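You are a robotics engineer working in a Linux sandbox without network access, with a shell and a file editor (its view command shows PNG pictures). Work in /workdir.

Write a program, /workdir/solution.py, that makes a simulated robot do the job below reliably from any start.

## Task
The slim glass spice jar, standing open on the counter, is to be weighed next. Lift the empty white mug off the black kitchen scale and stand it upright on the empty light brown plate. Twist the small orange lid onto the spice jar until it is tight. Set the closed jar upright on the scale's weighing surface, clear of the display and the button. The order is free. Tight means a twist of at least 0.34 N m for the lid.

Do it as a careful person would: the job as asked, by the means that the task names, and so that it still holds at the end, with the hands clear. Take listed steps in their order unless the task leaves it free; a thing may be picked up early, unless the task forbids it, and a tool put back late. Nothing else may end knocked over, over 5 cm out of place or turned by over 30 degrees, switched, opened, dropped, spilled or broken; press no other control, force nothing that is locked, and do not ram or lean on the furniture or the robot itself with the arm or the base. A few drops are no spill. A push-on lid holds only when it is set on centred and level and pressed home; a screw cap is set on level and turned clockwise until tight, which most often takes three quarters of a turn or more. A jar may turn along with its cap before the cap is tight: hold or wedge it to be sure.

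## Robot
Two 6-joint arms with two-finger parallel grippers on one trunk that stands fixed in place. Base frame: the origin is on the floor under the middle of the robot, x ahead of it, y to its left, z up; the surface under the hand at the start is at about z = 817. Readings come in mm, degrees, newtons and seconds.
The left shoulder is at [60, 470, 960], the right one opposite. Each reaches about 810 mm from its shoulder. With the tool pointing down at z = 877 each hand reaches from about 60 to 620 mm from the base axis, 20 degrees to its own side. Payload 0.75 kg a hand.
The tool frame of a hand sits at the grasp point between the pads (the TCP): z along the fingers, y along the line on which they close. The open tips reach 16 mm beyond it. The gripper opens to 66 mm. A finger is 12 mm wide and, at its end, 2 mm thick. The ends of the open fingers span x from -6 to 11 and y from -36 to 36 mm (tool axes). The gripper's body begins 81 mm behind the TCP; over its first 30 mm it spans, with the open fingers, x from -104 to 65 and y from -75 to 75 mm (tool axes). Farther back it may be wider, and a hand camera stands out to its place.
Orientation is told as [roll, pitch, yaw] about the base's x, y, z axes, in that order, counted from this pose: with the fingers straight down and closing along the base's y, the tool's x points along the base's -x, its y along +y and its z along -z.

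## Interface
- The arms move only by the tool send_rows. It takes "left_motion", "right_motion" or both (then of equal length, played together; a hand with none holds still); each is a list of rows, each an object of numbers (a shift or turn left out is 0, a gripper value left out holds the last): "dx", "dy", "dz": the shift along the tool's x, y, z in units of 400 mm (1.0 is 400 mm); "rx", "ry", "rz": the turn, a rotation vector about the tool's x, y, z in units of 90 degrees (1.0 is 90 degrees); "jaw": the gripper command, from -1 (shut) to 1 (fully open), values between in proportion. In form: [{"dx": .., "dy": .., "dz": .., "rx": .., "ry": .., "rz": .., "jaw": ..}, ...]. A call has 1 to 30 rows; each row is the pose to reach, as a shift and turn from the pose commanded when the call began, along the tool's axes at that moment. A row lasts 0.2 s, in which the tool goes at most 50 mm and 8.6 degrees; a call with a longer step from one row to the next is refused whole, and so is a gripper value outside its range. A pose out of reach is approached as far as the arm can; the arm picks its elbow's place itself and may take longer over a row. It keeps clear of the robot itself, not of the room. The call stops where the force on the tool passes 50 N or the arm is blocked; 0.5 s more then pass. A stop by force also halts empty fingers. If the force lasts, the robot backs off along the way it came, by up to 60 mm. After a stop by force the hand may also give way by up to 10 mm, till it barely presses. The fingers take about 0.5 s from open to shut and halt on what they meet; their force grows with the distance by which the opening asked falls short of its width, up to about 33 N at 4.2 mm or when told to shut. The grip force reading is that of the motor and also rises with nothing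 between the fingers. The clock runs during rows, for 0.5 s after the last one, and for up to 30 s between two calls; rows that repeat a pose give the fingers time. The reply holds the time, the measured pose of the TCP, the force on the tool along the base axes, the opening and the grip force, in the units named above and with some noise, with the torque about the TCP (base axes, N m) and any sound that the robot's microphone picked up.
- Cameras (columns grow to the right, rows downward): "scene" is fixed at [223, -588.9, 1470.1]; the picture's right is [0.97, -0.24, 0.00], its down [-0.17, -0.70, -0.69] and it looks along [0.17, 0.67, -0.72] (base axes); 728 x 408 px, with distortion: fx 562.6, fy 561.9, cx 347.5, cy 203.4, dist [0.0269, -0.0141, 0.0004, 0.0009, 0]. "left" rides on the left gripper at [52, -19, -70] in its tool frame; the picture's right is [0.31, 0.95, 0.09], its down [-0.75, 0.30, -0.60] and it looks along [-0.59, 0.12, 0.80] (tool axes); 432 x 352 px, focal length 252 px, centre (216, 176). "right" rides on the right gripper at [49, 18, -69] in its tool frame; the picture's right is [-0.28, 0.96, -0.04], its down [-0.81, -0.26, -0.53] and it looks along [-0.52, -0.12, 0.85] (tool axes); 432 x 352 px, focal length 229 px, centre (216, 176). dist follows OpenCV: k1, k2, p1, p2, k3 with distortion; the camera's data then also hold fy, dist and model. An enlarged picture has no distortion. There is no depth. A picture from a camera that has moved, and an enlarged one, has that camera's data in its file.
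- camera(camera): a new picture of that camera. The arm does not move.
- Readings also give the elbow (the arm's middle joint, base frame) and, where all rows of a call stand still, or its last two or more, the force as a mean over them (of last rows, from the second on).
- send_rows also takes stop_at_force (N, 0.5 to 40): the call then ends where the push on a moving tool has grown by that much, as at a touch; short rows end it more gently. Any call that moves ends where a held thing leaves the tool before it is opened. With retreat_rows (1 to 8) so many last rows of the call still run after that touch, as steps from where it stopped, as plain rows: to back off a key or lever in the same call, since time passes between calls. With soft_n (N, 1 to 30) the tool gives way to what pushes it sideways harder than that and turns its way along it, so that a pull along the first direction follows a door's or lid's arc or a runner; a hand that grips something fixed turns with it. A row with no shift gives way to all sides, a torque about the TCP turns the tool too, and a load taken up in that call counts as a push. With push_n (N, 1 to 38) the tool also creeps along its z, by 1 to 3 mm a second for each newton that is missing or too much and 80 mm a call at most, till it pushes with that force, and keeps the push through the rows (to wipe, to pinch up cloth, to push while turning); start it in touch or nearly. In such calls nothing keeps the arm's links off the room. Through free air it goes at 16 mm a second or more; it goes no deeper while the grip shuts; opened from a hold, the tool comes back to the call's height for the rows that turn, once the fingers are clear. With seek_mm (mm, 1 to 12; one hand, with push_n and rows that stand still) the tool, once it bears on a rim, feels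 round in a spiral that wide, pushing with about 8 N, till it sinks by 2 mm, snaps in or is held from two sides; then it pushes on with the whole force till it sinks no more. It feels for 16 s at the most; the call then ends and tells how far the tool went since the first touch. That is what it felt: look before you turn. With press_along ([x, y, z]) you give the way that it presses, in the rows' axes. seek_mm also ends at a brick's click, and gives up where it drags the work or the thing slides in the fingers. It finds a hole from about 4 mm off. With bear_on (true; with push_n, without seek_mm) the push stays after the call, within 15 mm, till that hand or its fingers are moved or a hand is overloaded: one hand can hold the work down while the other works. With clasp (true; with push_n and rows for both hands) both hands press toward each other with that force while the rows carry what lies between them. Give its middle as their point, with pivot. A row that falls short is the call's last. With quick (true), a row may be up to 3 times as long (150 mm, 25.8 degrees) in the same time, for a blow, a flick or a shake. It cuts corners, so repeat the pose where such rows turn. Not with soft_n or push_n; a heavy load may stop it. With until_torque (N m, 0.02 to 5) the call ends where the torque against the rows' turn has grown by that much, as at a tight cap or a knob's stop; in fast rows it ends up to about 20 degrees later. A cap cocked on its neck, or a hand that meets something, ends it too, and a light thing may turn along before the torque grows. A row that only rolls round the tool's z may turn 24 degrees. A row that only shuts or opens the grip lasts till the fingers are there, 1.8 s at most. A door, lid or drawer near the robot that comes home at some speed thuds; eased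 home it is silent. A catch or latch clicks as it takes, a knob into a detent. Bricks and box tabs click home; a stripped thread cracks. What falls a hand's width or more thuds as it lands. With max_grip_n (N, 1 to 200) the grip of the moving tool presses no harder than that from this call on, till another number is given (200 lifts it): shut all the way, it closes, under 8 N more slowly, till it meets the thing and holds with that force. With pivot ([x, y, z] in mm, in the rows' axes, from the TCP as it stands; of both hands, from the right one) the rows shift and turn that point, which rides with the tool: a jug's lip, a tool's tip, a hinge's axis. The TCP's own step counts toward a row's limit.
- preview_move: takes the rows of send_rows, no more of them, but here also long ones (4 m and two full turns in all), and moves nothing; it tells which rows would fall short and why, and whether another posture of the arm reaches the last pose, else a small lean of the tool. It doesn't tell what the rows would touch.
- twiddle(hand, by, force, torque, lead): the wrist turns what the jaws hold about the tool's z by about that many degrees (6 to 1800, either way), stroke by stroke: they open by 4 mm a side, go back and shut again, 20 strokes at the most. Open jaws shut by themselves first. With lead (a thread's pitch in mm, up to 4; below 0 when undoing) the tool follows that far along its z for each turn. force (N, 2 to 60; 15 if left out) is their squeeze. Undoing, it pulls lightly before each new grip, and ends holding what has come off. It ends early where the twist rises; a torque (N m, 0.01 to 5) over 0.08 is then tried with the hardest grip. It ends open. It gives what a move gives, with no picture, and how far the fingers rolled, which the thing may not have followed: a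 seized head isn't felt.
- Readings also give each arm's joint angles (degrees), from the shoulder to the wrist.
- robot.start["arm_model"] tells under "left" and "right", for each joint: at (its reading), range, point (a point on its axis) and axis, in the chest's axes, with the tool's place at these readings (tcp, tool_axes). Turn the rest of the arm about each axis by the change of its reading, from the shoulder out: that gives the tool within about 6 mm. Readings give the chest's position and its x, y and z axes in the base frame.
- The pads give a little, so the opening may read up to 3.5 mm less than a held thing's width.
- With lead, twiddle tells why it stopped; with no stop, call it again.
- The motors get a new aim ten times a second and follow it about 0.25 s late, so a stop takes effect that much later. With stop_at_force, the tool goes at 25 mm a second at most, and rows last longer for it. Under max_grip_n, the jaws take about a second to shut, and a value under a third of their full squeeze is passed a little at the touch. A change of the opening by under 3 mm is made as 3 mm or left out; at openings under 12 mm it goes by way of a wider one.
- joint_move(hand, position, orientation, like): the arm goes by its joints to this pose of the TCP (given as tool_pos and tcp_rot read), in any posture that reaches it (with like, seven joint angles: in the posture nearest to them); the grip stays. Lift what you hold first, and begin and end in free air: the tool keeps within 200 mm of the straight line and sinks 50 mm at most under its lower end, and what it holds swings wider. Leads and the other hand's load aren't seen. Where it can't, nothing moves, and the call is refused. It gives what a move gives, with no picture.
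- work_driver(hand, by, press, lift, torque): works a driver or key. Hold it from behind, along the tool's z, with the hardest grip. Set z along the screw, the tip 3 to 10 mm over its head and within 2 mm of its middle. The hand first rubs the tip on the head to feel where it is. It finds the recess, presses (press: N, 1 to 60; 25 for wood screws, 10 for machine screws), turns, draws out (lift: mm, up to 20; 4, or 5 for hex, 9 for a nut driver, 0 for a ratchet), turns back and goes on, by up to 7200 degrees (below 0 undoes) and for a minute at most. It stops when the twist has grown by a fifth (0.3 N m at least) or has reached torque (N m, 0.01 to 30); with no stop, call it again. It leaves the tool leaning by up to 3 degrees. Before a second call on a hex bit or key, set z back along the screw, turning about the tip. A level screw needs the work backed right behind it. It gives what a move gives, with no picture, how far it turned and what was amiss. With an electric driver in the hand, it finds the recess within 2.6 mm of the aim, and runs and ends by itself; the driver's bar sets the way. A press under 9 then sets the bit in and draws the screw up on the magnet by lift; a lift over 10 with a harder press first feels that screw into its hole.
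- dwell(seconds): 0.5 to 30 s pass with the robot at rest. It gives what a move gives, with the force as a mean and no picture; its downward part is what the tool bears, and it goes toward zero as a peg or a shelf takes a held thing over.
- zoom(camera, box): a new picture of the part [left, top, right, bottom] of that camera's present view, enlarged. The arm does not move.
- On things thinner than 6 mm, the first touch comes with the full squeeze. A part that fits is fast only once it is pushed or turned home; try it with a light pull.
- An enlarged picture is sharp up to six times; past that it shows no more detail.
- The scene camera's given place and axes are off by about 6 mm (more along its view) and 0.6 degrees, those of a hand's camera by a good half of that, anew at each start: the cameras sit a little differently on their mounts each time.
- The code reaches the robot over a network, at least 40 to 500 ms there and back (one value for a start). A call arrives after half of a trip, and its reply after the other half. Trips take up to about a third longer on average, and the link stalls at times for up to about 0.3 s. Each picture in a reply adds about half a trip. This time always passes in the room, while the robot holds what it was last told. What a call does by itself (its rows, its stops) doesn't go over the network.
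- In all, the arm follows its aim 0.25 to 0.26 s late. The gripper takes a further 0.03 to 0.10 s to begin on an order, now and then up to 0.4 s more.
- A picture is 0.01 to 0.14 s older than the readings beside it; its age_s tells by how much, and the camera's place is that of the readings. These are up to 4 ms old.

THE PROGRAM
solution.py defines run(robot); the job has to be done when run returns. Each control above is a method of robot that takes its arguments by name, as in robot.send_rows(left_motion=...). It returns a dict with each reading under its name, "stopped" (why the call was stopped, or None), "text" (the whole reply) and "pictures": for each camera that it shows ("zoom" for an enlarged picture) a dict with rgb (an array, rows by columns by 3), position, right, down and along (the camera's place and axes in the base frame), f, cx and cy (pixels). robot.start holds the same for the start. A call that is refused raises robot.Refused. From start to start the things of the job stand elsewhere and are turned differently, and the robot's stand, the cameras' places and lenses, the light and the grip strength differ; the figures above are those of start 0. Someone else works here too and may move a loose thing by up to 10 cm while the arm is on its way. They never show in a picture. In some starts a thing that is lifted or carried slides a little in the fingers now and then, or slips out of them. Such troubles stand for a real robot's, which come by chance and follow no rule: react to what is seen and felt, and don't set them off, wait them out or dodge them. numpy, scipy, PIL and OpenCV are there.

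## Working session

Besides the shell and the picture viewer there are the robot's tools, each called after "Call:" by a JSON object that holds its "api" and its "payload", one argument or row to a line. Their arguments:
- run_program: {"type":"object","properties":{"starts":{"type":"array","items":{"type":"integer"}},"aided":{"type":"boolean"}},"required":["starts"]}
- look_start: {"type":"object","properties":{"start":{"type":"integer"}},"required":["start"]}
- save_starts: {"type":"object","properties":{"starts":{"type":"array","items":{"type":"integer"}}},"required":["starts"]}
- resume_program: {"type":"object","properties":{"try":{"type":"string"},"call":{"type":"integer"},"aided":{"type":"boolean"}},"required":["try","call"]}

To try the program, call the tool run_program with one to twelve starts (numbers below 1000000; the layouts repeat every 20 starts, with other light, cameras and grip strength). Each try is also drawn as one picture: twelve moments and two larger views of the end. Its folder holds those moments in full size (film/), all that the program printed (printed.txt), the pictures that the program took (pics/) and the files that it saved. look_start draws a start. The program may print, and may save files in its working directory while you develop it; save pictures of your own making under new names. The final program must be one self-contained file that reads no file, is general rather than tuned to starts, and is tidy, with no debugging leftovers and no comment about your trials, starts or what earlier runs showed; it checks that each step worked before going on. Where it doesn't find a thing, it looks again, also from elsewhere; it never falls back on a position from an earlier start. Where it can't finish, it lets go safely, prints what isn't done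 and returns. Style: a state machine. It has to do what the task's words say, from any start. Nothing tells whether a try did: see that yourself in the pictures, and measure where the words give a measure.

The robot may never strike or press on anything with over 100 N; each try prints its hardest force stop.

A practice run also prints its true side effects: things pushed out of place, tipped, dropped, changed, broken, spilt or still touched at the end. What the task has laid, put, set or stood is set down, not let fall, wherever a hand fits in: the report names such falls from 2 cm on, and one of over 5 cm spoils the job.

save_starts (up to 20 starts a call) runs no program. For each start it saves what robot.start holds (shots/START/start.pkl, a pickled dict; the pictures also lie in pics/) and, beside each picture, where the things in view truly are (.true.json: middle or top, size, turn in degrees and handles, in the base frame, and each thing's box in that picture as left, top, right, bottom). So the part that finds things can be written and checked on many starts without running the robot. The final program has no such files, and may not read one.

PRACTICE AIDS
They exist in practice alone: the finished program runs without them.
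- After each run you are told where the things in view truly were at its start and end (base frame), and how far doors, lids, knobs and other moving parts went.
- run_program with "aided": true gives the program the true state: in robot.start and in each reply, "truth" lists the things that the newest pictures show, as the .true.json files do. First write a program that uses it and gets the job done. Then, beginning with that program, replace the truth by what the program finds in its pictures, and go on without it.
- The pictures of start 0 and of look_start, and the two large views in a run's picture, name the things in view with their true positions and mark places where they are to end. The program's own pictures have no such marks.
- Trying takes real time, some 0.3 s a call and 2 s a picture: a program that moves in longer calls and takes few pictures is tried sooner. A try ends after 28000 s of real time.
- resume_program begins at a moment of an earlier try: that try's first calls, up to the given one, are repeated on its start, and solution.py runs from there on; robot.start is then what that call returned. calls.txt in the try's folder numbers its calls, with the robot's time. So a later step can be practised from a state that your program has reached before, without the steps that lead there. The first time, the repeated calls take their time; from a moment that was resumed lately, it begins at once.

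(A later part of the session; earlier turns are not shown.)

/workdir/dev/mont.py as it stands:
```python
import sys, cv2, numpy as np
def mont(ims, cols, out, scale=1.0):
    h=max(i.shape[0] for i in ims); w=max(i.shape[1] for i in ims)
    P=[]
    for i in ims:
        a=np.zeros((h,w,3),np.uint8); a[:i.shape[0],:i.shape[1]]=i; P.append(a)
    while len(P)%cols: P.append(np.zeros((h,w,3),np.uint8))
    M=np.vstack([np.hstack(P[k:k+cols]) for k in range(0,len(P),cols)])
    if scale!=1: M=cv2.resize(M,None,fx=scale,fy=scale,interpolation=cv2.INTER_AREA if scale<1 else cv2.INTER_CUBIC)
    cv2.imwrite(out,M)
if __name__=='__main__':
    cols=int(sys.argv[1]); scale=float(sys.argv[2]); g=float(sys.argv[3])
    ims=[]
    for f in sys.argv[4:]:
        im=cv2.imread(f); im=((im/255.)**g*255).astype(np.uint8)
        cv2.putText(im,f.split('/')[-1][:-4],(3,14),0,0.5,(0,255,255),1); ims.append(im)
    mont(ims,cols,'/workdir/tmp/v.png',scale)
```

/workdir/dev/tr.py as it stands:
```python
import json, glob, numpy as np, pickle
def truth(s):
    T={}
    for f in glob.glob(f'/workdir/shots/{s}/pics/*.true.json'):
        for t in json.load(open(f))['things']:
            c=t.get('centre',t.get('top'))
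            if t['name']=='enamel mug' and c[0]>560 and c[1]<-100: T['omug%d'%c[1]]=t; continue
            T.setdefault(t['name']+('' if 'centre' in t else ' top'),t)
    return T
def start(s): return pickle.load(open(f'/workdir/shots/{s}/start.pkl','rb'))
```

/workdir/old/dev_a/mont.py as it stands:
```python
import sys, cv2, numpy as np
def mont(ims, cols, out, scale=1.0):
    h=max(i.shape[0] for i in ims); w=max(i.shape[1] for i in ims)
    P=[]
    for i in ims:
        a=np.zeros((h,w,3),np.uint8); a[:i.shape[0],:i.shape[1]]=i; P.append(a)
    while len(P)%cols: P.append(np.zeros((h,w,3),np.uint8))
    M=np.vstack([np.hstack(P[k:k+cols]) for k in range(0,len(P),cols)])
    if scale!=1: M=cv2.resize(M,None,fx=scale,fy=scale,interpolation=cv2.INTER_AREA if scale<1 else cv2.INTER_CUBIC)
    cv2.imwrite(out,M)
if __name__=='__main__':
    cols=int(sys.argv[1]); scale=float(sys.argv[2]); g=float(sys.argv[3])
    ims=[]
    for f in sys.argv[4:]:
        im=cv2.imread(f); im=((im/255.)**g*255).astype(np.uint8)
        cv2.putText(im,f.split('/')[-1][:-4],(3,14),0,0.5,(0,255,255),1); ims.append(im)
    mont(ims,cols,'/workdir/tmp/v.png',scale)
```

Call:
{"api": "run_program", "payload": {
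  "starts": [40,41,42,44,45,46,47,52],
  "aided": true
}}

```text
start 40: the program ran to its end; ended at 283 s after 194 calls; force stops 0; side effects: none; picture: runs/017_start40/film.png
truly, at the start (base frame, mm): enamel mug middle [462.0, 23.0, 875.0], turned 89.0 degrees; plate top [423.0, 279.0, 825.0], turned -76.0 degrees; spice jar middle [377.0, -167.0, 867.0], turned -56.0 degrees; kitchen scale tare button middle [357.0, -46.0, 836.0], slid to -0.0 (shut 0.0, open 2.0); kitchen scale middle [444.0, 8.0, 826.0], turned -91.0 degrees; lid middle [497.0, -238.0, 826.0], turned 61.0 degrees; plate middle [423.0, 279.0, 828.0], turned -76.0 degrees; enamel mug middle [636.0, -253.0, 857.0], turned 150.0 degrees; enamel mug middle [641.0, -378.0, 857.0], turned -140.0 degrees; teaspoon middle [653.0, -84.0, 824.0], turned 124.0 degrees; toaster browning dial middle [723.0, -123.0, 855.0], turned to 100.0 degrees (shut 0.0, open 250.0)
truly, at the end (base frame, mm): enamel mug middle [427.0, 290.0, 865.0], turned 85.0 degrees; spice jar middle [462.0, 7.0, 885.0], turned -56.0 degrees; kitchen scale pan top [461.0, 8.0, 835.0], turned -91.0 degrees; plate middle [425.0, 278.0, 828.0], turned -76.0 degrees; kitchen scale tare button middle [357.0, -46.0, 836.0], slid to -0.0 (shut 0.0, open 2.0); lid middle [462.0, 7.0, 929.0], turned 146.0 degrees; measuring jug middle [610.0, 482.0, 889.0], turned -34.0 degrees; kitchen scale middle [444.0, 8.0, 826.0], turned -91.0 degrees; enamel mug middle [641.0, -378.0, 857.0], turned -140.0 degrees; enamel mug middle [636.0, -253.0, 857.0], turned 150.0 degrees
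truly, parts that move: kitchen scale tare button slides from 0 (shut) to 2 (open) mm: -0 at the start, -0 to -0 on the way, -0 at the end; toaster browning dial turns from 0 (shut) to 250 (open) degrees: 100 at the start, 100 to 100 on the way, 100 at the end; toaster cancel button slides from 0 (shut) to 2 (open) mm: -0 at the start, -0 to -0 on the way, -0 at the end; toaster lever slides from 0 (shut) to 76 (open) mm: -0 at the start, -0 to -0 on the way, -0 at the end; utensil drawer slides from 0 (shut) to 380 (open) mm: 0 at the start, 0 to 0 on the way, 0 at the end; kettle switch turns from 0 (shut) to 14 (open) degrees: 0 at the start, 0 to 0 on the way, 0 at the end; timer dial turns from 0 (shut) to 355 (open) degrees: 0 at the start, 0 to 0 on the way, 0 at the end; right hob knob turns from 0 (shut) to 175 (open) degrees: 0 at the start, 0 to 0 on the way, 0 at the end
The job is done.

start 41: the program ran to its end; ended at 262 s after 212 calls; force stops 0; side effects: none; picture: runs/017_start41/film.png
truly, at the start (base frame, mm): enamel mug middle [431.0, 58.0, 871.0], turned 107.0 degrees; plate top [429.0, 298.0, 822.0], turned 84.0 degrees; spice jar middle [386.0, -122.0, 863.0], turned -92.0 degrees; kitchen scale pan top [435.0, 44.0, 831.0], turned -73.0 degrees; kitchen scale tare button middle [353.0, -40.0, 832.0], slid to -0.0 (shut 0.0, open 2.0); lid middle [463.0, -171.0, 822.0], turned 137.0 degrees; kitchen scale middle [418.0, 38.0, 822.0], turned -73.0 degrees; plate middle [429.0, 298.0, 825.0], turned 84.0 degrees; teaspoon middle [621.0, -69.0, 820.0], turned 123.0 degrees; enamel mug middle [649.0, -212.0, 853.0], turned 154.0 degrees; enamel mug middle [662.0, -337.0, 853.0], turned -136.0 degrees; toaster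 browning dial middle [727.0, -77.0, 851.0], turned to 100.0 degrees (shut 0.0, open 250.0); utensil drawer middle [549.0, -149.0, 629.0], slid to 0.0 (shut 0.0, open 380.0); toaster cancel button middle [727.0, -17.0, 851.0], slid to -0.0 (shut 0.0, open 2.0)
truly, at the end (base frame, mm): enamel mug middle [425.0, 305.0, 862.0], turned 106.0 degrees; spice jar middle [435.0, 41.0, 881.0], turned -97.0 degrees; kitchen scale pan top [435.0, 44.0, 831.0], turned -73.0 degrees; plate middle [430.0, 297.0, 825.0], turned 84.0 degrees; lid middle [435.0, 41.0, 925.0], turned -142.0 degrees; kitchen scale tare button middle [353.0, -40.0, 832.0], slid to -0.0 (shut 0.0, open 2.0); dish brush middle [385.0, -669.0, 832.0], turned 89.0 degrees; kitchen scale middle [418.0, 38.0, 822.0], turned -73.0 degrees; measuring jug middle [579.0, 541.0, 885.0], turned -27.0 degrees
truly, parts that move: kitchen scale tare button slides from 0 (shut) to 2 (open) mm: -0 at the start, -0 to -0 on the way, -0 at the end; toaster browning dial turns from 0 (shut) to 250 (open) degrees: 100 at the start, 100 to 100 on the way, 100 at the end; utensil drawer slides from 0 (shut) to 380 (open) mm: 0 at the start, 0 to 0 on the way, 0 at the end; toaster cancel button slides from 0 (shut) to 2 (open) mm: -0 at the start, -0 to -0 on the way, -0 at the end; toaster lever slides from 0 (shut) to 76 (open) mm: -0 at the start, -0 to -0 on the way, -0 at the end; kettle switch turns from 0 (shut) to 14 (open) degrees: 0 at the start, 0 to 0 on the way, 0 at the end; timer dial turns from 0 (shut) to 355 (open) degrees: 0 at the start, 0 to 0 on the way, 0 at the end; lunch box lid turns from 0 (shut) to 105 (open) degrees: -0 at the start, -0 to -0 on the way, -0 at the end
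The job is done.

start 42: the program ran to its end; ended at 360 s after 249 calls; force stops 0; side effects: none; picture: runs/017_start42/film.png
truly, at the start (base frame, mm): enamel mug middle [431.0, 98.0, 883.0], turned 100.0 degrees; plate top [450.0, 285.0, 833.0], turned -108.0 degrees; spice jar middle [332.0, -99.0, 875.0], turned 40.0 degrees; kitchen scale middle [415.0, 80.0, 834.0], turned -80.0 degrees; kitchen scale tare button middle [340.0, 11.0, 844.0], slid to -0.0 (shut 0.0, open 2.0); plate middle [450.0, 285.0, 836.0], turned -108.0 degrees; lid middle [423.0, -79.0, 834.0], turned 126.0 degrees; teaspoon middle [572.0, -43.0, 832.0], turned 46.0 degrees; toaster cancel button middle [701.0, 61.0, 863.0], slid to -0.0 (shut 0.0, open 2.0); toaster browning dial middle [705.0, 1.0, 863.0], turned to 100.0 degrees (shut 0.0, open 250.0); enamel mug middle [634.0, -139.0, 865.0], turned 157.0 degrees
truly, at the end (base frame, mm): enamel mug middle [450.0, 294.0, 873.0], turned 99.0 degrees; spice jar middle [434.0, 79.0, 893.0], turned 40.0 degrees; kitchen scale pan top [433.0, 83.0, 843.0], turned -80.0 degrees; plate middle [452.0, 284.0, 836.0], turned -108.0 degrees; dish brush middle [421.0, -558.0, 844.0], turned 108.0 degrees; lid middle [434.0, 79.0, 937.0], turned -117.0 degrees; kitchen scale middle [415.0, 80.0, 834.0], turned -80.0 degrees; kitchen scale tare button middle [340.0, 11.0, 844.0], slid to -0.0 (shut 0.0, open 2.0); measuring jug middle [566.0, 573.0, 897.0], turned -86.0 degrees; enamel mug middle [654.0, -262.0, 865.0], turned -133.0 degrees
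truly, parts that move: kitchen scale tare button slides from 0 (shut) to 2 (open) mm: -0 at the start, -0 to -0 on the way, -0 at the end; toaster cancel button slides from 0 (shut) to 2 (open) mm: -0 at the start, -0 to -0 on the way, -0 at the end; toaster browning dial turns from 0 (shut) to 250 (open) degrees: 100 at the start, 100 to 100 on the way, 100 at the end; utensil drawer slides from 0 (shut) to 380 (open) mm: 0 at the start, 0 to 0 on the way, 0 at the end; kettle switch turns from 0 (shut) to 14 (open) degrees: 0 at the start, 0 to 0 on the way, 0 at the end; toaster lever slides from 0 (shut) to 76 (open) mm: -0 at the start, -0 to -0 on the way, -0 at the end; timer dial turns from 0 (shut) to 355 (open) degrees: 0 at the start, 0 to 0 on the way, 0 at the end; right hob knob turns from 0 (shut) to 175 (open) degrees: 0 at the start, 0 to 0 on the way, 0 at the end
The job is done.

start 44: the program ran to its end; ended at 267 s after 206 calls; force stops 0; side effects: none; picture: runs/017_start44/film.png
truly, at the start (base frame, mm): enamel mug middle [427.0, 40.0, 869.0], turned 82.0 degrees; plate top [444.0, 279.0, 820.0], turned 176.0 degrees; spice jar middle [308.0, -101.0, 861.0], turned 17.0 degrees; kitchen scale pan top [425.0, 25.0, 829.0], turned -98.0 degrees; kitchen scale tare button middle [315.0, -16.0, 830.0], slid to -0.0 (shut 0.0, open 2.0); lid middle [409.0, -105.0, 820.0], turned 53.0 degrees; kitchen scale middle [407.0, 27.0, 820.0], turned -98.0 degrees; plate middle [444.0, 279.0, 823.0], turned 176.0 degrees; enamel mug middle [577.0, -217.0, 851.0], turned 146.0 degrees; teaspoon middle [584.0, -66.0, 818.0], turned 144.0 degrees; enamel mug middle [574.0, -342.0, 851.0], turned -144.0 degrees; toaster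 browning dial middle [673.0, -93.0, 849.0], turned to 100.0 degrees (shut 0.0, open 250.0)
truly, at the end (base frame, mm): enamel mug middle [446.0, 286.0, 860.0], turned 80.0 degrees; plate top [444.0, 279.0, 820.0], turned 176.0 degrees; spice jar middle [423.0, 24.0, 879.0], turned 8.0 degrees; kitchen scale pan top [425.0, 25.0, 829.0], turned -98.0 degrees; plate middle [444.0, 279.0, 823.0], turned 176.0 degrees; dish brush middle [273.0, -610.0, 830.0], turned 93.0 degrees; lid middle [423.0, 24.0, 923.0], turned -101.0 degrees; enamel mug middle [574.0, -342.0, 851.0], turned -144.0 degrees; kitchen scale tare button middle [315.0, -16.0, 830.0], slid to -0.0 (shut 0.0, open 2.0); kitchen scale middle [407.0, 27.0, 820.0], turned -98.0 degrees; enamel mug middle [577.0, -217.0, 851.0], turned 146.0 degrees
truly, parts that move: kitchen scale tare button slides from 0 (shut) to 2 (open) mm: -0 at the start, -0 to -0 on the way, -0 at the end; toaster browning dial turns from 0 (shut) to 250 (open) degrees: 100 at the start, 100 to 100 on the way, 100 at the end; toaster cancel button slides from 0 (shut) to 2 (open) mm: -0 at the start, -0 to -0 on the way, -0 at the end; toaster lever slides from 0 (shut) to 76 (open) mm: -0 at the start, -0 to -0 on the way, -0 at the end; kettle switch turns from 0 (shut) to 14 (open) degrees: 0 at the start, 0 to 0 on the way, 0 at the end; utensil drawer slides from 0 (shut) to 380 (open) mm: 0 at the start, 0 to 0 on the way, 0 at the end; timer dial turns from 0 (shut) to 355 (open) degrees: 0 at the start, 0 to 0 on the way, 0 at the end
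The job is done.

start 45: the program ran to its end; ended at 10950 s after 7084 calls; force stops 0; side effects: none; picture: runs/017_start45/film.png
truly, at the start (base frame, mm): enamel mug middle [442.0, 47.0, 869.0], turned 85.0 degrees; plate top [488.0, 231.0, 819.0], turned -95.0 degrees; spice jar middle [370.0, -100.0, 861.0], turned -108.0 degrees; kitchen scale tare button middle [333.0, -14.0, 830.0], slid to -0.0 (shut 0.0, open 2.0); kitchen scale middle [423.0, 34.0, 820.0], turned -95.0 degrees; plate middle [488.0, 231.0, 822.0], turned -95.0 degrees; lid middle [476.0, -189.0, 820.0], turned 33.0 degrees; teaspoon middle [595.0, -99.0, 818.0], turned 46.0 degrees; enamel mug middle [609.0, -224.0, 851.0], turned 148.0 degrees; toaster cancel button middle [708.0, -38.0, 849.0], slid to -0.0 (shut 0.0, open 2.0); toaster browning dial middle [701.0, -97.0, 849.0], turned to 100.0 degrees (shut 0.0, open 250.0); enamel mug middle [609.0, -349.0, 851.0], turned -142.0 degrees
truly, at the end (base frame, mm): enamel mug middle [490.0, 242.0, 859.0], turned 82.0 degrees; spice jar middle [445.0, 33.0, 879.0], turned -115.0 degrees; kitchen scale pan top [441.0, 32.0, 829.0], turned -95.0 degrees; plate middle [488.0, 231.0, 822.0], turned -95.0 degrees; dish brush middle [336.0, -646.0, 830.0], turned 94.0 degrees; lid middle [445.0, 33.0, 923.0], turned 137.0 degrees; kitchen scale tare button middle [333.0, -14.0, 830.0], slid to -0.0 (shut 0.0, open 2.0); kitchen scale middle [423.0, 33.0, 820.0], turned -95.0 degrees; enamel mug middle [609.0, -349.0, 851.0], turned -142.0 degrees; measuring jug middle [593.0, 535.0, 883.0], turned -64.0 degrees; enamel mug middle [609.0, -224.0, 851.0], turned 148.0 degrees
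truly, parts that move: kitchen scale tare button slides from 0 (shut) to 2 (open) mm: -0 at the start, -0 to -0 on the way, -0 at the end; toaster cancel button slides from 0 (shut) to 2 (open) mm: -0 at the start, -0 to -0 on the way, -0 at the end; toaster browning dial turns from 0 (shut) to 250 (open) degrees: 100 at the start, 100 to 100 on the way, 100 at the end; toaster lever slides from 0 (shut) to 76 (open) mm: -0 at the start, -0 to -0 on the way, -0 at the end; kettle switch turns from 0 (shut) to 14 (open) degrees: 0 at the start, 0 to 0 on the way, 0 at the end; utensil drawer slides from 0 (shut) to 380 (open) mm: 0 at the start, 0 to 0 on the way, 0 at the end; kettle lid turns from 0 (shut) to 82 (open) degrees: -0 at the start, -0 to -0 on the way, -0 at the end; timer dial turns from 0 (shut) to 355 (open) degrees: 0 at the start, 0 to 0 on the way, 0 at the end
The job is done.

start 46: the program ran to its end; ended at 396 s after 323 calls; force stops 0; side effects: none; picture: runs/017_start46/film.png
truly, at the start (base frame, mm): enamel mug middle [442.0, 88.0, 880.0], turned 91.0 degrees; plate top [491.0, 293.0, 831.0], turned 144.0 degrees; spice jar middle [355.0, -80.0, 872.0], turned -92.0 degrees; kitchen scale tare button middle [339.0, 17.0, 841.0], slid to -0.0 (shut 0.0, open 2.0); kitchen scale middle [425.0, 73.0, 831.0], turned -89.0 degrees; lid middle [530.0, -108.0, 831.0], turned 113.0 degrees; plate middle [491.0, 293.0, 834.0], turned 144.0 degrees; enamel mug middle [637.0, -153.0, 862.0], turned 156.0 degrees; teaspoon middle [633.0, -6.0, 829.0], turned 57.0 degrees; enamel mug middle [656.0, -276.0, 862.0], turned -134.0 degrees; toaster cancel button middle [706.0, 46.0, 860.0], slid to -0.0 (shut 0.0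, open 2.0); toaster browning dial middle [709.0, -14.0, 860.0], turned to 100.0 degrees (shut 0.0, open 250.0); utensil drawer middle [534.0, -95.0, 638.0], slid to 0.0 (shut 0.0, open 380.0)
truly, at the end (base frame, mm): enamel mug middle [490.0, 303.0, 871.0], turned 88.0 degrees; plate top [491.0, 293.0, 831.0], turned 144.0 degrees; spice jar middle [445.0, 73.0, 890.0], turned -91.0 degrees; plate middle [491.0, 293.0, 834.0], turned 144.0 degrees; lid middle [445.0, 73.0, 935.0], turned -80.0 degrees; dish brush middle [398.0, -629.0, 842.0], turned 94.0 degrees; kitchen scale middle [425.0, 73.0, 831.0], turned -89.0 degrees; kitchen scale tare button middle [339.0, 17.0, 841.0], slid to -0.0 (shut 0.0, open 2.0)
truly, parts that move: kitchen scale tare button slides from 0 (shut) to 2 (open) mm: -0 at the start, -0 to -0 on the way, -0 at the end; toaster cancel button slides from 0 (shut) to 2 (open) mm: -0 at the start, -0 to -0 on the way, -0 at the end; toaster browning dial turns from 0 (shut) to 250 (open) degrees: 100 at the start, 100 to 100 on the way, 100 at the end; utensil drawer slides from 0 (shut) to 380 (open) mm: 0 at the start, 0 to 0 on the way, 0 at the end; kettle switch turns from 0 (shut) to 14 (open) degrees: 0 at the start, 0 to 0 on the way, 0 at the end; toaster lever slides from 0 (shut) to 76 (open) mm: -0 at the start, -0 to -0 on the way, -0 at the end; timer dial turns from 0 (shut) to 355 (open) degrees: 0 at the start, 0 to 0 on the way, 0 at the end
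The job is done.

start 47: the program ran to its end; ended at 286 s after 224 calls; force stops 0; side effects: none; picture: runs/017_start47/film.png
truly, at the start (base frame, mm): enamel mug middle [462.0, -6.0, 868.0], turned 83.0 degrees; plate top [432.0, 222.0, 819.0], turned -25.0 degrees; spice jar middle [361.0, -141.0, 860.0], turned 149.0 degrees; plate middle [432.0, 222.0, 822.0], turned -25.0 degrees; kitchen scale middle [443.0, -19.0, 819.0], turned -97.0 degrees; kitchen scale tare button middle [351.0, -63.0, 829.0], slid to -0.0 (shut 0.0, open 2.0); lid middle [461.0, -182.0, 819.0], turned 107.0 degrees; teaspoon middle [601.0, -98.0, 817.0], turned 101.0 degrees; enamel mug middle [644.0, -233.0, 850.0], turned 152.0 degrees; toaster cancel button middle [730.0, -41.0, 848.0], slid to -0.0 (shut 0.0, open 2.0)
truly, at the end (base frame, mm): enamel mug middle [438.0, 234.0, 859.0], turned 82.0 degrees; spice jar middle [460.0, -22.0, 878.0], turned 148.0 degrees; kitchen scale pan top [460.0, -21.0, 828.0], turned -97.0 degrees; plate middle [432.0, 222.0, 822.0], turned -25.0 degrees; kitchen scale tare button middle [351.0, -63.0, 829.0], slid to -0.0 (shut 0.0, open 2.0); dish brush middle [389.0, -647.0, 830.0], turned 93.0 degrees; lid middle [460.0, -22.0, 922.0], turned -178.0 degrees; kitchen scale middle [443.0, -19.0, 819.0], turned -97.0 degrees; enamel mug middle [653.0, -358.0, 850.0], turned -138.0 degrees; enamel mug middle [644.0, -233.0, 850.0], turned 152.0 degrees
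truly, parts that move: kitchen scale tare button slides from 0 (shut) to 2 (open) mm: -0 at the start, -0 to -0 on the way, -0 at the end; toaster cancel button slides from 0 (shut) to 2 (open) mm: -0 at the start, -0 to -0 on the way, -0 at the end; toaster browning dial turns from 0 (shut) to 250 (open) degrees: 100 at the start, 100 to 100 on the way, 100 at the end; utensil drawer slides from 0 (shut) to 380 (open) mm: 0 at the start, 0 to 0 on the way, 0 at the end; toaster lever slides from 0 (shut) to 76 (open) mm: -0 at the start, -0 to -0 on the way, -0 at the end; kettle switch turns from 0 (shut) to 14 (open) degrees: 0 at the start, 0 to 0 on the way, 0 at the end; timer dial turns from 0 (shut) to 355 (open) degrees: 0 at the start, 0 to 0 on the way, 0 at the end
The job is done.

start 52: the program ran to its end; ended at 289 s after 255 calls; force stops 0; side effects: none; picture: runs/017_start52/film.png
truly, at the start (base frame, mm): enamel mug middle [419.0, 74.0, 874.0], turned 98.0 degrees; plate top [359.0, 332.0, 825.0], turned -132.0 degrees; spice jar middle [405.0, -68.0, 866.0], turned -30.0 degrees; kitchen scale pan top [422.0, 59.0, 834.0], turned -82.0 degrees; plate middle [359.0, 332.0, 828.0], turned -132.0 degrees; kitchen scale middle [404.0, 56.0, 825.0], turned -82.0 degrees; kitchen scale tare button middle [326.0, -10.0, 836.0], slid to -0.0 (shut 0.0, open 2.0); lid middle [520.0, -89.0, 825.0], turned 152.0 degrees; teaspoon middle [583.0, -2.0, 824.0], turned 106.0 degrees; enamel mug middle [635.0, -145.0, 856.0], turned 157.0 degrees; enamel mug middle [655.0, -269.0, 856.0], turned -133.0 degrees; measuring jug middle [553.0, 569.0, 889.0], turned -18.0 degrees; toaster browning dial middle [706.0, -6.0, 854.0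], turned to 100.0 degrees (shut 0.0, open 250.0); timer dial middle [744.0, 366.0, 864.0], turned to 0.0 degrees (shut 0.0, open 355.0)
truly, at the end (base frame, mm): enamel mug middle [357.0, 343.0, 865.0], turned 99.0 degrees; spice jar middle [420.0, 59.0, 884.0], turned -31.0 degrees; kitchen scale pan top [422.0, 59.0, 834.0], turned -82.0 degrees; plate middle [359.0, 332.0, 828.0], turned -132.0 degrees; lid middle [420.0, 59.0, 929.0], turned -7.0 degrees; dish brush middle [410.0, -619.0, 836.0], turned 91.0 degrees; kitchen scale middle [404.0, 56.0, 825.0], turned -82.0 degrees; kitchen scale tare button middle [326.0, -10.0, 836.0], slid to -0.0 (shut 0.0, open 2.0); measuring jug middle [553.0, 569.0, 889.0], turned -18.0 degrees
truly, parts that move: kitchen scale tare button slides from 0 (shut) to 2 (open) mm: -0 at the start, -0 to -0 on the way, -0 at the end; toaster browning dial turns from 0 (shut) to 250 (open) degrees: 100 at the start, 100 to 100 on the way, 100 at the end; timer dial turns from 0 (shut) to 355 (open) degrees: 0 at the start, 0 to 0 on the way, 0 at the end; kettle switch turns from 0 (shut) to 14 (open) degrees: 0 at the start, 0 to 0 on the way, 0 at the end; utensil drawer slides from 0 (shut) to 380 (open) mm: 0 at the start, 0 to 0 on the way, 0 at the end; kettle lid turns from 0 (shut) to 82 (open) degrees: -0 at the start, -0 to -0 on the way, -0 at the end; toaster cancel button slides from 0 (shut) to 2 (open) mm: -0 at the start, -0 to -0 on the way, -0 at the end; toaster lever slides from 0 (shut) to 76 (open) mm: -0 at the start, -0 to -0 on the way, -0 at the end
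The job is done.
```

```bash
cd /workdir && grep -c . runs/017_start45/show.txt; grep '==' runs/017_start45/show.txt | awk '{print $3}' | uniq -c | head -20; head -70 runs/017_start45/show.txt | cut -c1-170; du -sh runs/017_start45
```

```text
2540
      1 survey
      1 take_mug
      1 place_mug
      1 hold_jar
      1 take_lid
      1 seat_lid
      1 tighten
      1 place_jar
      1 shift_jar
      1 hold_jar
      1 place_jar
      1 shift_jar
      1 hold_jar
      1 place_jar
      1 shift_jar
      1 hold_jar
      1 place_jar
      1 shift_jar
      1 hold_jar
      1 place_jar
1   look scene plate76 scale53 jar45 NO-mug NO-lid
2   look scene jar67 NO-lid NO-mug
3   look scene scale58 jar63 NO-lid NO-mug
4   look scene plate74 NO-lid NO-mug
8   look right mug58 scale54 lid79 jar49
10   look right mug67 plate81 scale63 lid84 jar59
12   look right lid87 jar69
15   look left scale49 lid82 jar59
17   look left plate83
19   look left mug71 scale63
19 == survey t50 m[2.4 2.  0.2] j[3.4 0.3 0.2] l[3.1 1.3 0.2]
21   look left mug73
23   look left mug71 jar48
27   grip left 2.6 32.9
27 == take_mug t61 m[2.4 5.2 1.2] j[3.6 0.3 0.2] l[3.2 1.2 0.2]
31   watch mug q97 sh21 w 2.6 low 33 tilt 1 true 33 2 [3. 6.]
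33   watch mug q97 sh21 w 2.6 low 40 tilt 0 true 40 1 [2. 5.]
35   watch mug q97 sh21 w 2.6 low 40 tilt 0 true 39 1 [2. 5.]
37   watch mug q97 sh20 w 2.6 low 41 tilt 0 true 40 1 [2. 6.]
39   watch mug q96 sh21 w 2.6 low 41 tilt 0 true 41 1 [3. 5.]
41   watch mug q94 sh21 w 2.6 low 40 tilt 0 true 40 1 [3. 5.]
43   watch mug q96 sh21 w 2.6 low 40 tilt 1 true 40 1 [3. 5.]
45   watch mug q95 sh21 w 2.6 low 41 tilt 1 true 41 1 [2. 5.]
47   watch mug q96 sh20 w 2.6 low 38 tilt 1 true 39 1 [2. 5.]
48   look scene plate55 scale71 jar55
57   lower -0.5056006955960584 23.6/5 14.2/5 10.8/5 8.2/5 3.7/4 1.8/5 -0.5/3 -0.4/8 -0.5/7
64   look left mug70 plate70
64 == place_mug t103 m[ 3.1  3.6 -0.1] j[ 4.4  0.5 -0.6] l[ 4.1  1.3 -0.6]
67   look scene scale77 lid77 jar45
68   look scene scale59 NO-mug
69   look scene scale76 lid77 jar46 NO-mug
73   look right scale69 lid83 jar50 NO-mug
75   look right mug79 plate78 scale70 lid86 jar62
78   look left scale58 lid78 jar40
80   look left scale51 lid65 jar55
82   look left lid62 jar61
87   grip left 42.1 32.8
89   look left lid63 jar66
89 == hold_jar t142 m[1.9 3.4 0.6] j[3.6 0.9 0.1] l[3.1 1.7 0.1]
92   look right lid86 jar42
94   look right lid82
97   grip right 38.0 33.4
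97 == take_lid t157 m[2.1 3.8 0.1] j[ 4.   1.  -0.4]
100   watch lid q91 sh64 w 38.0 low 124 tilt 1 true 124 0 [4. 1.]
101   look right jar49
102 hover turned 0 w 42.1 38.0 Rz 125.6 lid-jar [  1.   0. 104.] tilt 2 0 rel 199 jyaw -108 jz 0
107   lower 11.592583543110322 16.4/6 12.0/2 11.1/8 11.1/17 11.6/-0
147   watch r120.0(5,1) r120.0(5,1) r120.0(5,1) r120.0(5,1) r120.1(5,1) r120.1(5,1) r120.1(5,1) r120.1(5,1) r120.1(5,1) r120.0(6,1) r120.0(6,1) r120.1(5,1) r120.2(4,0) r1
148   look right jar58
151 hover turned 0 w 42.1 38.0 Rz 126.8 lid-jar [  0.   0. 105.] tilt 2 0 rel 199 jyaw -108 jz 0
156   lower -0.20486458143875552 11.7/11 11.4/3 0.1/7 -0.2/18 -0.2/21
156 seated turned 0 w 42.1 38.0 Rz 108.8 lid-jar [ 0.  0. 88.] tilt 0 0 rel 198 jyaw -108 jz 0
157 == seat_lid t220 m[2.1 3.8 0. ] j[ 3.9  1.  -0.5]
162 stroke turned 60 w 42.1 38.0 Rz 109.1 10 6 4 8 5 lid-jar [ 0.  0. 88.] tilt 1 0 rel 258 jyaw -108 jz 1
168   grip right 38.0 32.7
174 stroke turned 120 w 42.1 38.0 Rz 109.9 6 9 11 5 4 lid-jar [-1.  0. 88.] tilt 0 1 rel 318 jyaw -108 jz 1
182   grip right 37.4 33.3
188 stroke turned 180 w 42.1 37.2 Rz 107.9 11 8 9 8 11 lid-jar [-1.  0. 87.] tilt 1 1 rel 17 jyaw -108 jz 0
193   grip right 37.7 32.3
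201 stroke turned 240 w 42.1 37.7 Rz 108.1 12 8 2 8 8 lid-jar [-1. -1. 86.] tilt 1 1 rel 75 jyaw -108 jz 1
206   grip right 38.0 33.1
218 tight turned 278 w 42.1 38.0 Rz 107.7 2 8 8 7 2 7 9 10 16 14 16 30 54 81 lid-jar [-1.  0. 86.] tilt 1 1 rel 108 jyaw -109 jz 1
224 == tighten t319 m[2.1 3.8 0. ] j[ 4.9  4.  -1.5]
225   look scene mug70 plate88 scale67
227   watch jar q72 sh74 w 42.1 low 31 tilt 1 true 31 1 [4. 1.]
229   watch jar q74 sh73 w 42.1 low 32 tilt 0 true 32 1 [3. 1.]
231   watch jar q62 sh79 w 42.1 low 33 tilt 0 true 32 1 [3. 0.]
233   watch jar q63 sh77 w 42.1 low 35 tilt 1 true 34 1 [3. 0.]
235   watch jar q64 sh79 w 42.1 low 36 tilt 0 true 35 1 [ 4. -0.]
237   watch jar q62 sh68 w 42.1 low 34 tilt 0 true 34 0 [3. 0.]
1.8G	runs/017_start45
```

```bash
cd /workdir && sed -n 71,125p runs/017_start45/show.txt | grep -v watch | cut -c1-170; tail -8 runs/017_start45/show.txt | cut -c1-170; grep 'place_jar' runs/017_start45/show.txt | wc -l
```

```text
248   lower -0.3057592333461798 14.7/4 11.7/4 10.6/5 6.6/4 5.4/5 2.2/4 -0.5/5 -0.3/8 -0.3/8
252 end turned 278 w 64.2 66.0 Rz 218.5 lid-jar [ 0.  0. 85.] tilt 0 0 rel 108 jyaw -109 jz 18
252 == place_jar t352 m[2.  3.5 0. ] j[ 2.8  0.4 -0.5]
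256   look scene scale72 jar65
257   look scene scale58 jar72 NO-mug
258   look scene scale72 jar65 NO-mug
262   look right scale68 jar59 NO-mug
264   look right mug79 plate71 scale66 jar68
267   look right mug78 plate75 scale69 jar72
269   look right mug80 plate64 scale57 jar70
272   grip right 41.3 32.9
294   lower -0.2662588961354686 21.6/6 12.9/4 8.5/6 4.7/6 0.7/4 -0.2/12 -0.4/15 -0.3/3
298 == shift_jar t420 m[2.7 3.2 0.4] j[ 3.9  0.1 -0.1]
301   look scene scale72 jar59
302   look scene scale58 NO-mug
303   look scene scale73 jar59 NO-mug
307   look right scale64 jar65 NO-mug
309   look right mug79 plate77 scale74 jar76
312   look left scale56 jar64
314   look left jar49
316   look left jar52
318   grip left 41.6 32.6
318 == hold_jar t454 m[2.  4.1 0.3] j[ 2.8  2.2 -0.2]
319   look scene mug70 plate82 scale64 jar67
342   lower -0.15763028785579536 14.9/4 12.6/4 10.2/5 7.6/4 4.3/4 0.6/4 -0.4/6 -0.3/9 -0.2/9
346 end turned 278 w 63.7 66.0 Rz 218.3 lid-jar [ 0.  0. 85.] tilt 0 0 rel 108 jyaw -108 jz 18
346 == place_jar t488 m[1.9 3.6 0.3] j[ 2.8  2.2 -0.2]
350   look scene scale71 jar67
351   look scene scale58 jar69 NO-mug
352   look scene scale71 jar66 NO-mug
356   look right scale67 jar58 NO-mug
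358   look right mug82 plate69 scale66 jar67
361   look right mug79 plate73 scale67 jar72
363   look right mug80 plate66 scale58 jar67
369   grip right 41.3 32.8
7067   lower -0.7207377203984606 13.0/5 9.0/4 6.8/5 4.3/4 1.6/4 -0.8/5 -0.9/9 -0.7/8
7071 end turned 278 w 63.4 64.2 Rz 220.2 lid-jar [ 0.  0. 85.] tilt 0 0 rel 108 jyaw -115 jz 18
7071 == place_jar t10915 m[3.7 3.  3.3] j[ 3.2 -0.2  2.8]
7075   look scene scale68 jar61
7076   look scene scale53 jar60 NO-mug
7077   look scene scale68 jar61 NO-mug
7081   look right scale68 jar56 NO-mug
7083   look right mug78 plate64 scale65 jar69
66
```

```bash
cd /workdir && cat dev/replay.py dev/dv.py; ls -la runs/017_start45/log.pkl; free -g | head -2; df -h /workdir | tail -1
```

```text
# exact replay of a run with its own solution.py; saves every view with the state of knowledge and the truth
import sys,pickle,os,numpy as np,cv2,io,contextlib
from multiprocessing import Pool
cv2.setNumThreads(1)
def one(d):
    import dv
    src=open(f'/workdir/runs/{d}/solution.py').read(); G={'trace':lambda *a:None}; exec(src[:src.index('def _truth')],G)
    L=pickle.load(open(f'/workdir/runs/{d}/log.pkl','rb')); T={}; dv.note(T,L[0][2]); out=[]
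    class R:
        start=L[0][2]; i=0
        class Refused(Exception): pass
        def __getattr__(s,name):
            def f(**kw):
                R.i+=1; assert L[R.i][0]==name,(R.i,name); dv.note(T,L[R.i][2]); return L[R.i][2]
            return f
    W=G['World']; pic=W.picture; J=G['Job'](R())
    def picture(w,camera,box=None):
        v=pic(w,camera,box); p=L[R.i][2]['pictures']['zoom' if box else camera]
        out.append(dict(tag=d[1:4]+d[9:]+'_%d'%R.i+camera[0],cam=camera,p=p,eye=v.eye,axes=v.axes,free=v.free.astype(np.float16),carrier=v.carrier,true=dv.feet(T),tilt={n:T[k]['tilt'] for n,k in(('mug','enamel mug'),('jar','spice jar'),('lid','lid')) if k in T},
            est={n:(w.foot(n),w.spots[n].yaw) for n in w.spots},away=set(w.away),state=w.jar_state,counter=w.counter,holds={a.side:(h.name,*h.pose(),a.pose()) for a,h in J.holds.items()})); return v
    W.picture=picture
    try:
        with contextlib.redirect_stdout(io.StringIO()): J.run()
    except Exception as e: print(d,repr(e))
    pickle.dump(out,open(f'/workdir/tmp/views/{d}.pkl','wb'))
if __name__=='__main__':
    os.makedirs('/workdir/tmp/views',exist_ok=True); Pool(2).map(one,[os.path.basename(d) for d in sys.argv[1:]],1)
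import sys, pickle, glob
sys.path.insert(0,'/workdir/dev')
exec(open('/workdir/dev/p1_motion.py').read()+open('/workdir/dev/p2_vision.py').read()+open('/workdir/dev/p3_world.py').read())
from mont import mont
from tr import truth, start
np.set_printoptions(precision=1, suppress=True, linewidth=200)
STARTS=(20,21,22,23,24,25,26,28,29,32,34,35)
def log(s,run='013'): return pickle.load(open(f'/workdir/runs/{run}_start{s}/log.pkl','rb'))
def feet(T):
    o={}
    for n,k in (('plate','plate'),('scale','kitchen scale'),('mug','enamel mug'),('jar','spice jar'),('lid','lid')):
        if k in T:
            t=T[k]; o[n]=(np.r_[t['centre'][:2],t['foot_top_z'][0]]-(16*level(t['yaw']) if n=='mug' else 0), t['yaw']+90*(n=='scale'))
    return o
def alltruth(s):
    T=truth(s%20); T.update(truth(s%20+20)); return T
def note(T,r):
    for t in r.get('truth') or []:
        if 'centre' in t and not(t['name']=='enamel mug' and t['centre'][0]>565 and t['centre'][1]<-125): T[t['name']]=t
def draw(v,S,k=1):
    im=cv2.resize((v.rgb[:,:,::-1]*255*(.6+.4*(v.free[...,None]>2000))).astype(np.uint8),None,fx=k,fy=k,interpolation=cv2.INTER_CUBIC)
    for s in S:
        for p,h,w in zip(s.pixels,s.hits,s.weights):
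            if w>0: cv2.circle(im,tuple(((p+.5)*k-.5).round().astype(int).tolist()),1,(0,255,0) if h>.5 else (255,0,255),-1)
    return im

class Replay:
    def __init__(s,L): s.L=L; s.reading=L[0][2]; s.next=None
    def call(s,name,**kw): return s.next
    def shots(s):
        s.next=s.L[0][2]; yield 0,'scene',None
        for i,(n,kw,r) in enumerate(s.L):
            if 'left_tool_pos' in r: s.reading=r
            if n in('camera','zoom'): s.next=r; yield i,kw['camera'],kw.get('box')
def calviews():
    for s,i,cam,p,pose,free,F in pickle.load(open('/workdir/tmp/cal.pkl','rb')):
        v=View(p); v.eye,v.axes=pose; v.free=free.astype(np.float32); v.tag=f'{s}_{i}{cam[0]}'; v.s,v.i,v.cam=s,i,cam; yield v,F
def crop(v,point,half,px=200,S=()):
    c=v.project(point); h=half*v.zoom_at(point); k=px/2/h
    A=np.array([[k,0,px/2-k*c[0]],[0,k,px/2-k*c[1]]]); im=cv2.warpAffine((v.rgb[:,:,::-1]*255).astype(np.uint8),A,(px,px),flags=cv2.INTER_CUBIC)
    for s in S:
        for p,hh,w in zip(s.pixels,s.hits,s.weights):
            if w>0: cv2.circle(im,tuple((A@np.r_[p,1]).round().astype(int).tolist()),1,(0,255,0) if hh>.5 else (255,0,255),-1)
    cv2.putText(im,getattr(v,'tag',''),(2,12),0,.4,(0,255,255),1); return im
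def views(pat='*'):
    for f in sorted(glob.glob(f'/workdir/tmp/views/{pat}.pkl')):
        for c in pickle.load(open(f,'rb')): yield c
def mkview(c):
    v=View(c['p']); v.eye,v.axes,v.carrier,v.tag=c['eye'],c['axes'],c['carrier'],c['tag']; v.free=c['free'].astype(np.float32); return v
def bare(c):
    w=World.__new__(World); w.values=np.array([c['counter']]); w.height=np.array([0]); w.jar_state=c['state']; return w
-rw-r--r-- 1 agent agent 1143924898 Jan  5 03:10 runs/017_start45/log.pkl
               total        used        free      shared  buff/cache   available
Mem:               3           0           3           0           0           3
/dev/vda        252G  5.4G   76G   7% /
```

```bash
cd /workdir && python3 dev/mont.py 3 1.0 1.0 runs/017_start45/v256s.jpg runs/017_start45/v257s.jpg runs/017_start45/v262r.jpg runs/017_start45/v264r.jpg runs/017_start45/v225s.jpg runs/017_start45/v010r.jpg
```

```text
(no output)
```

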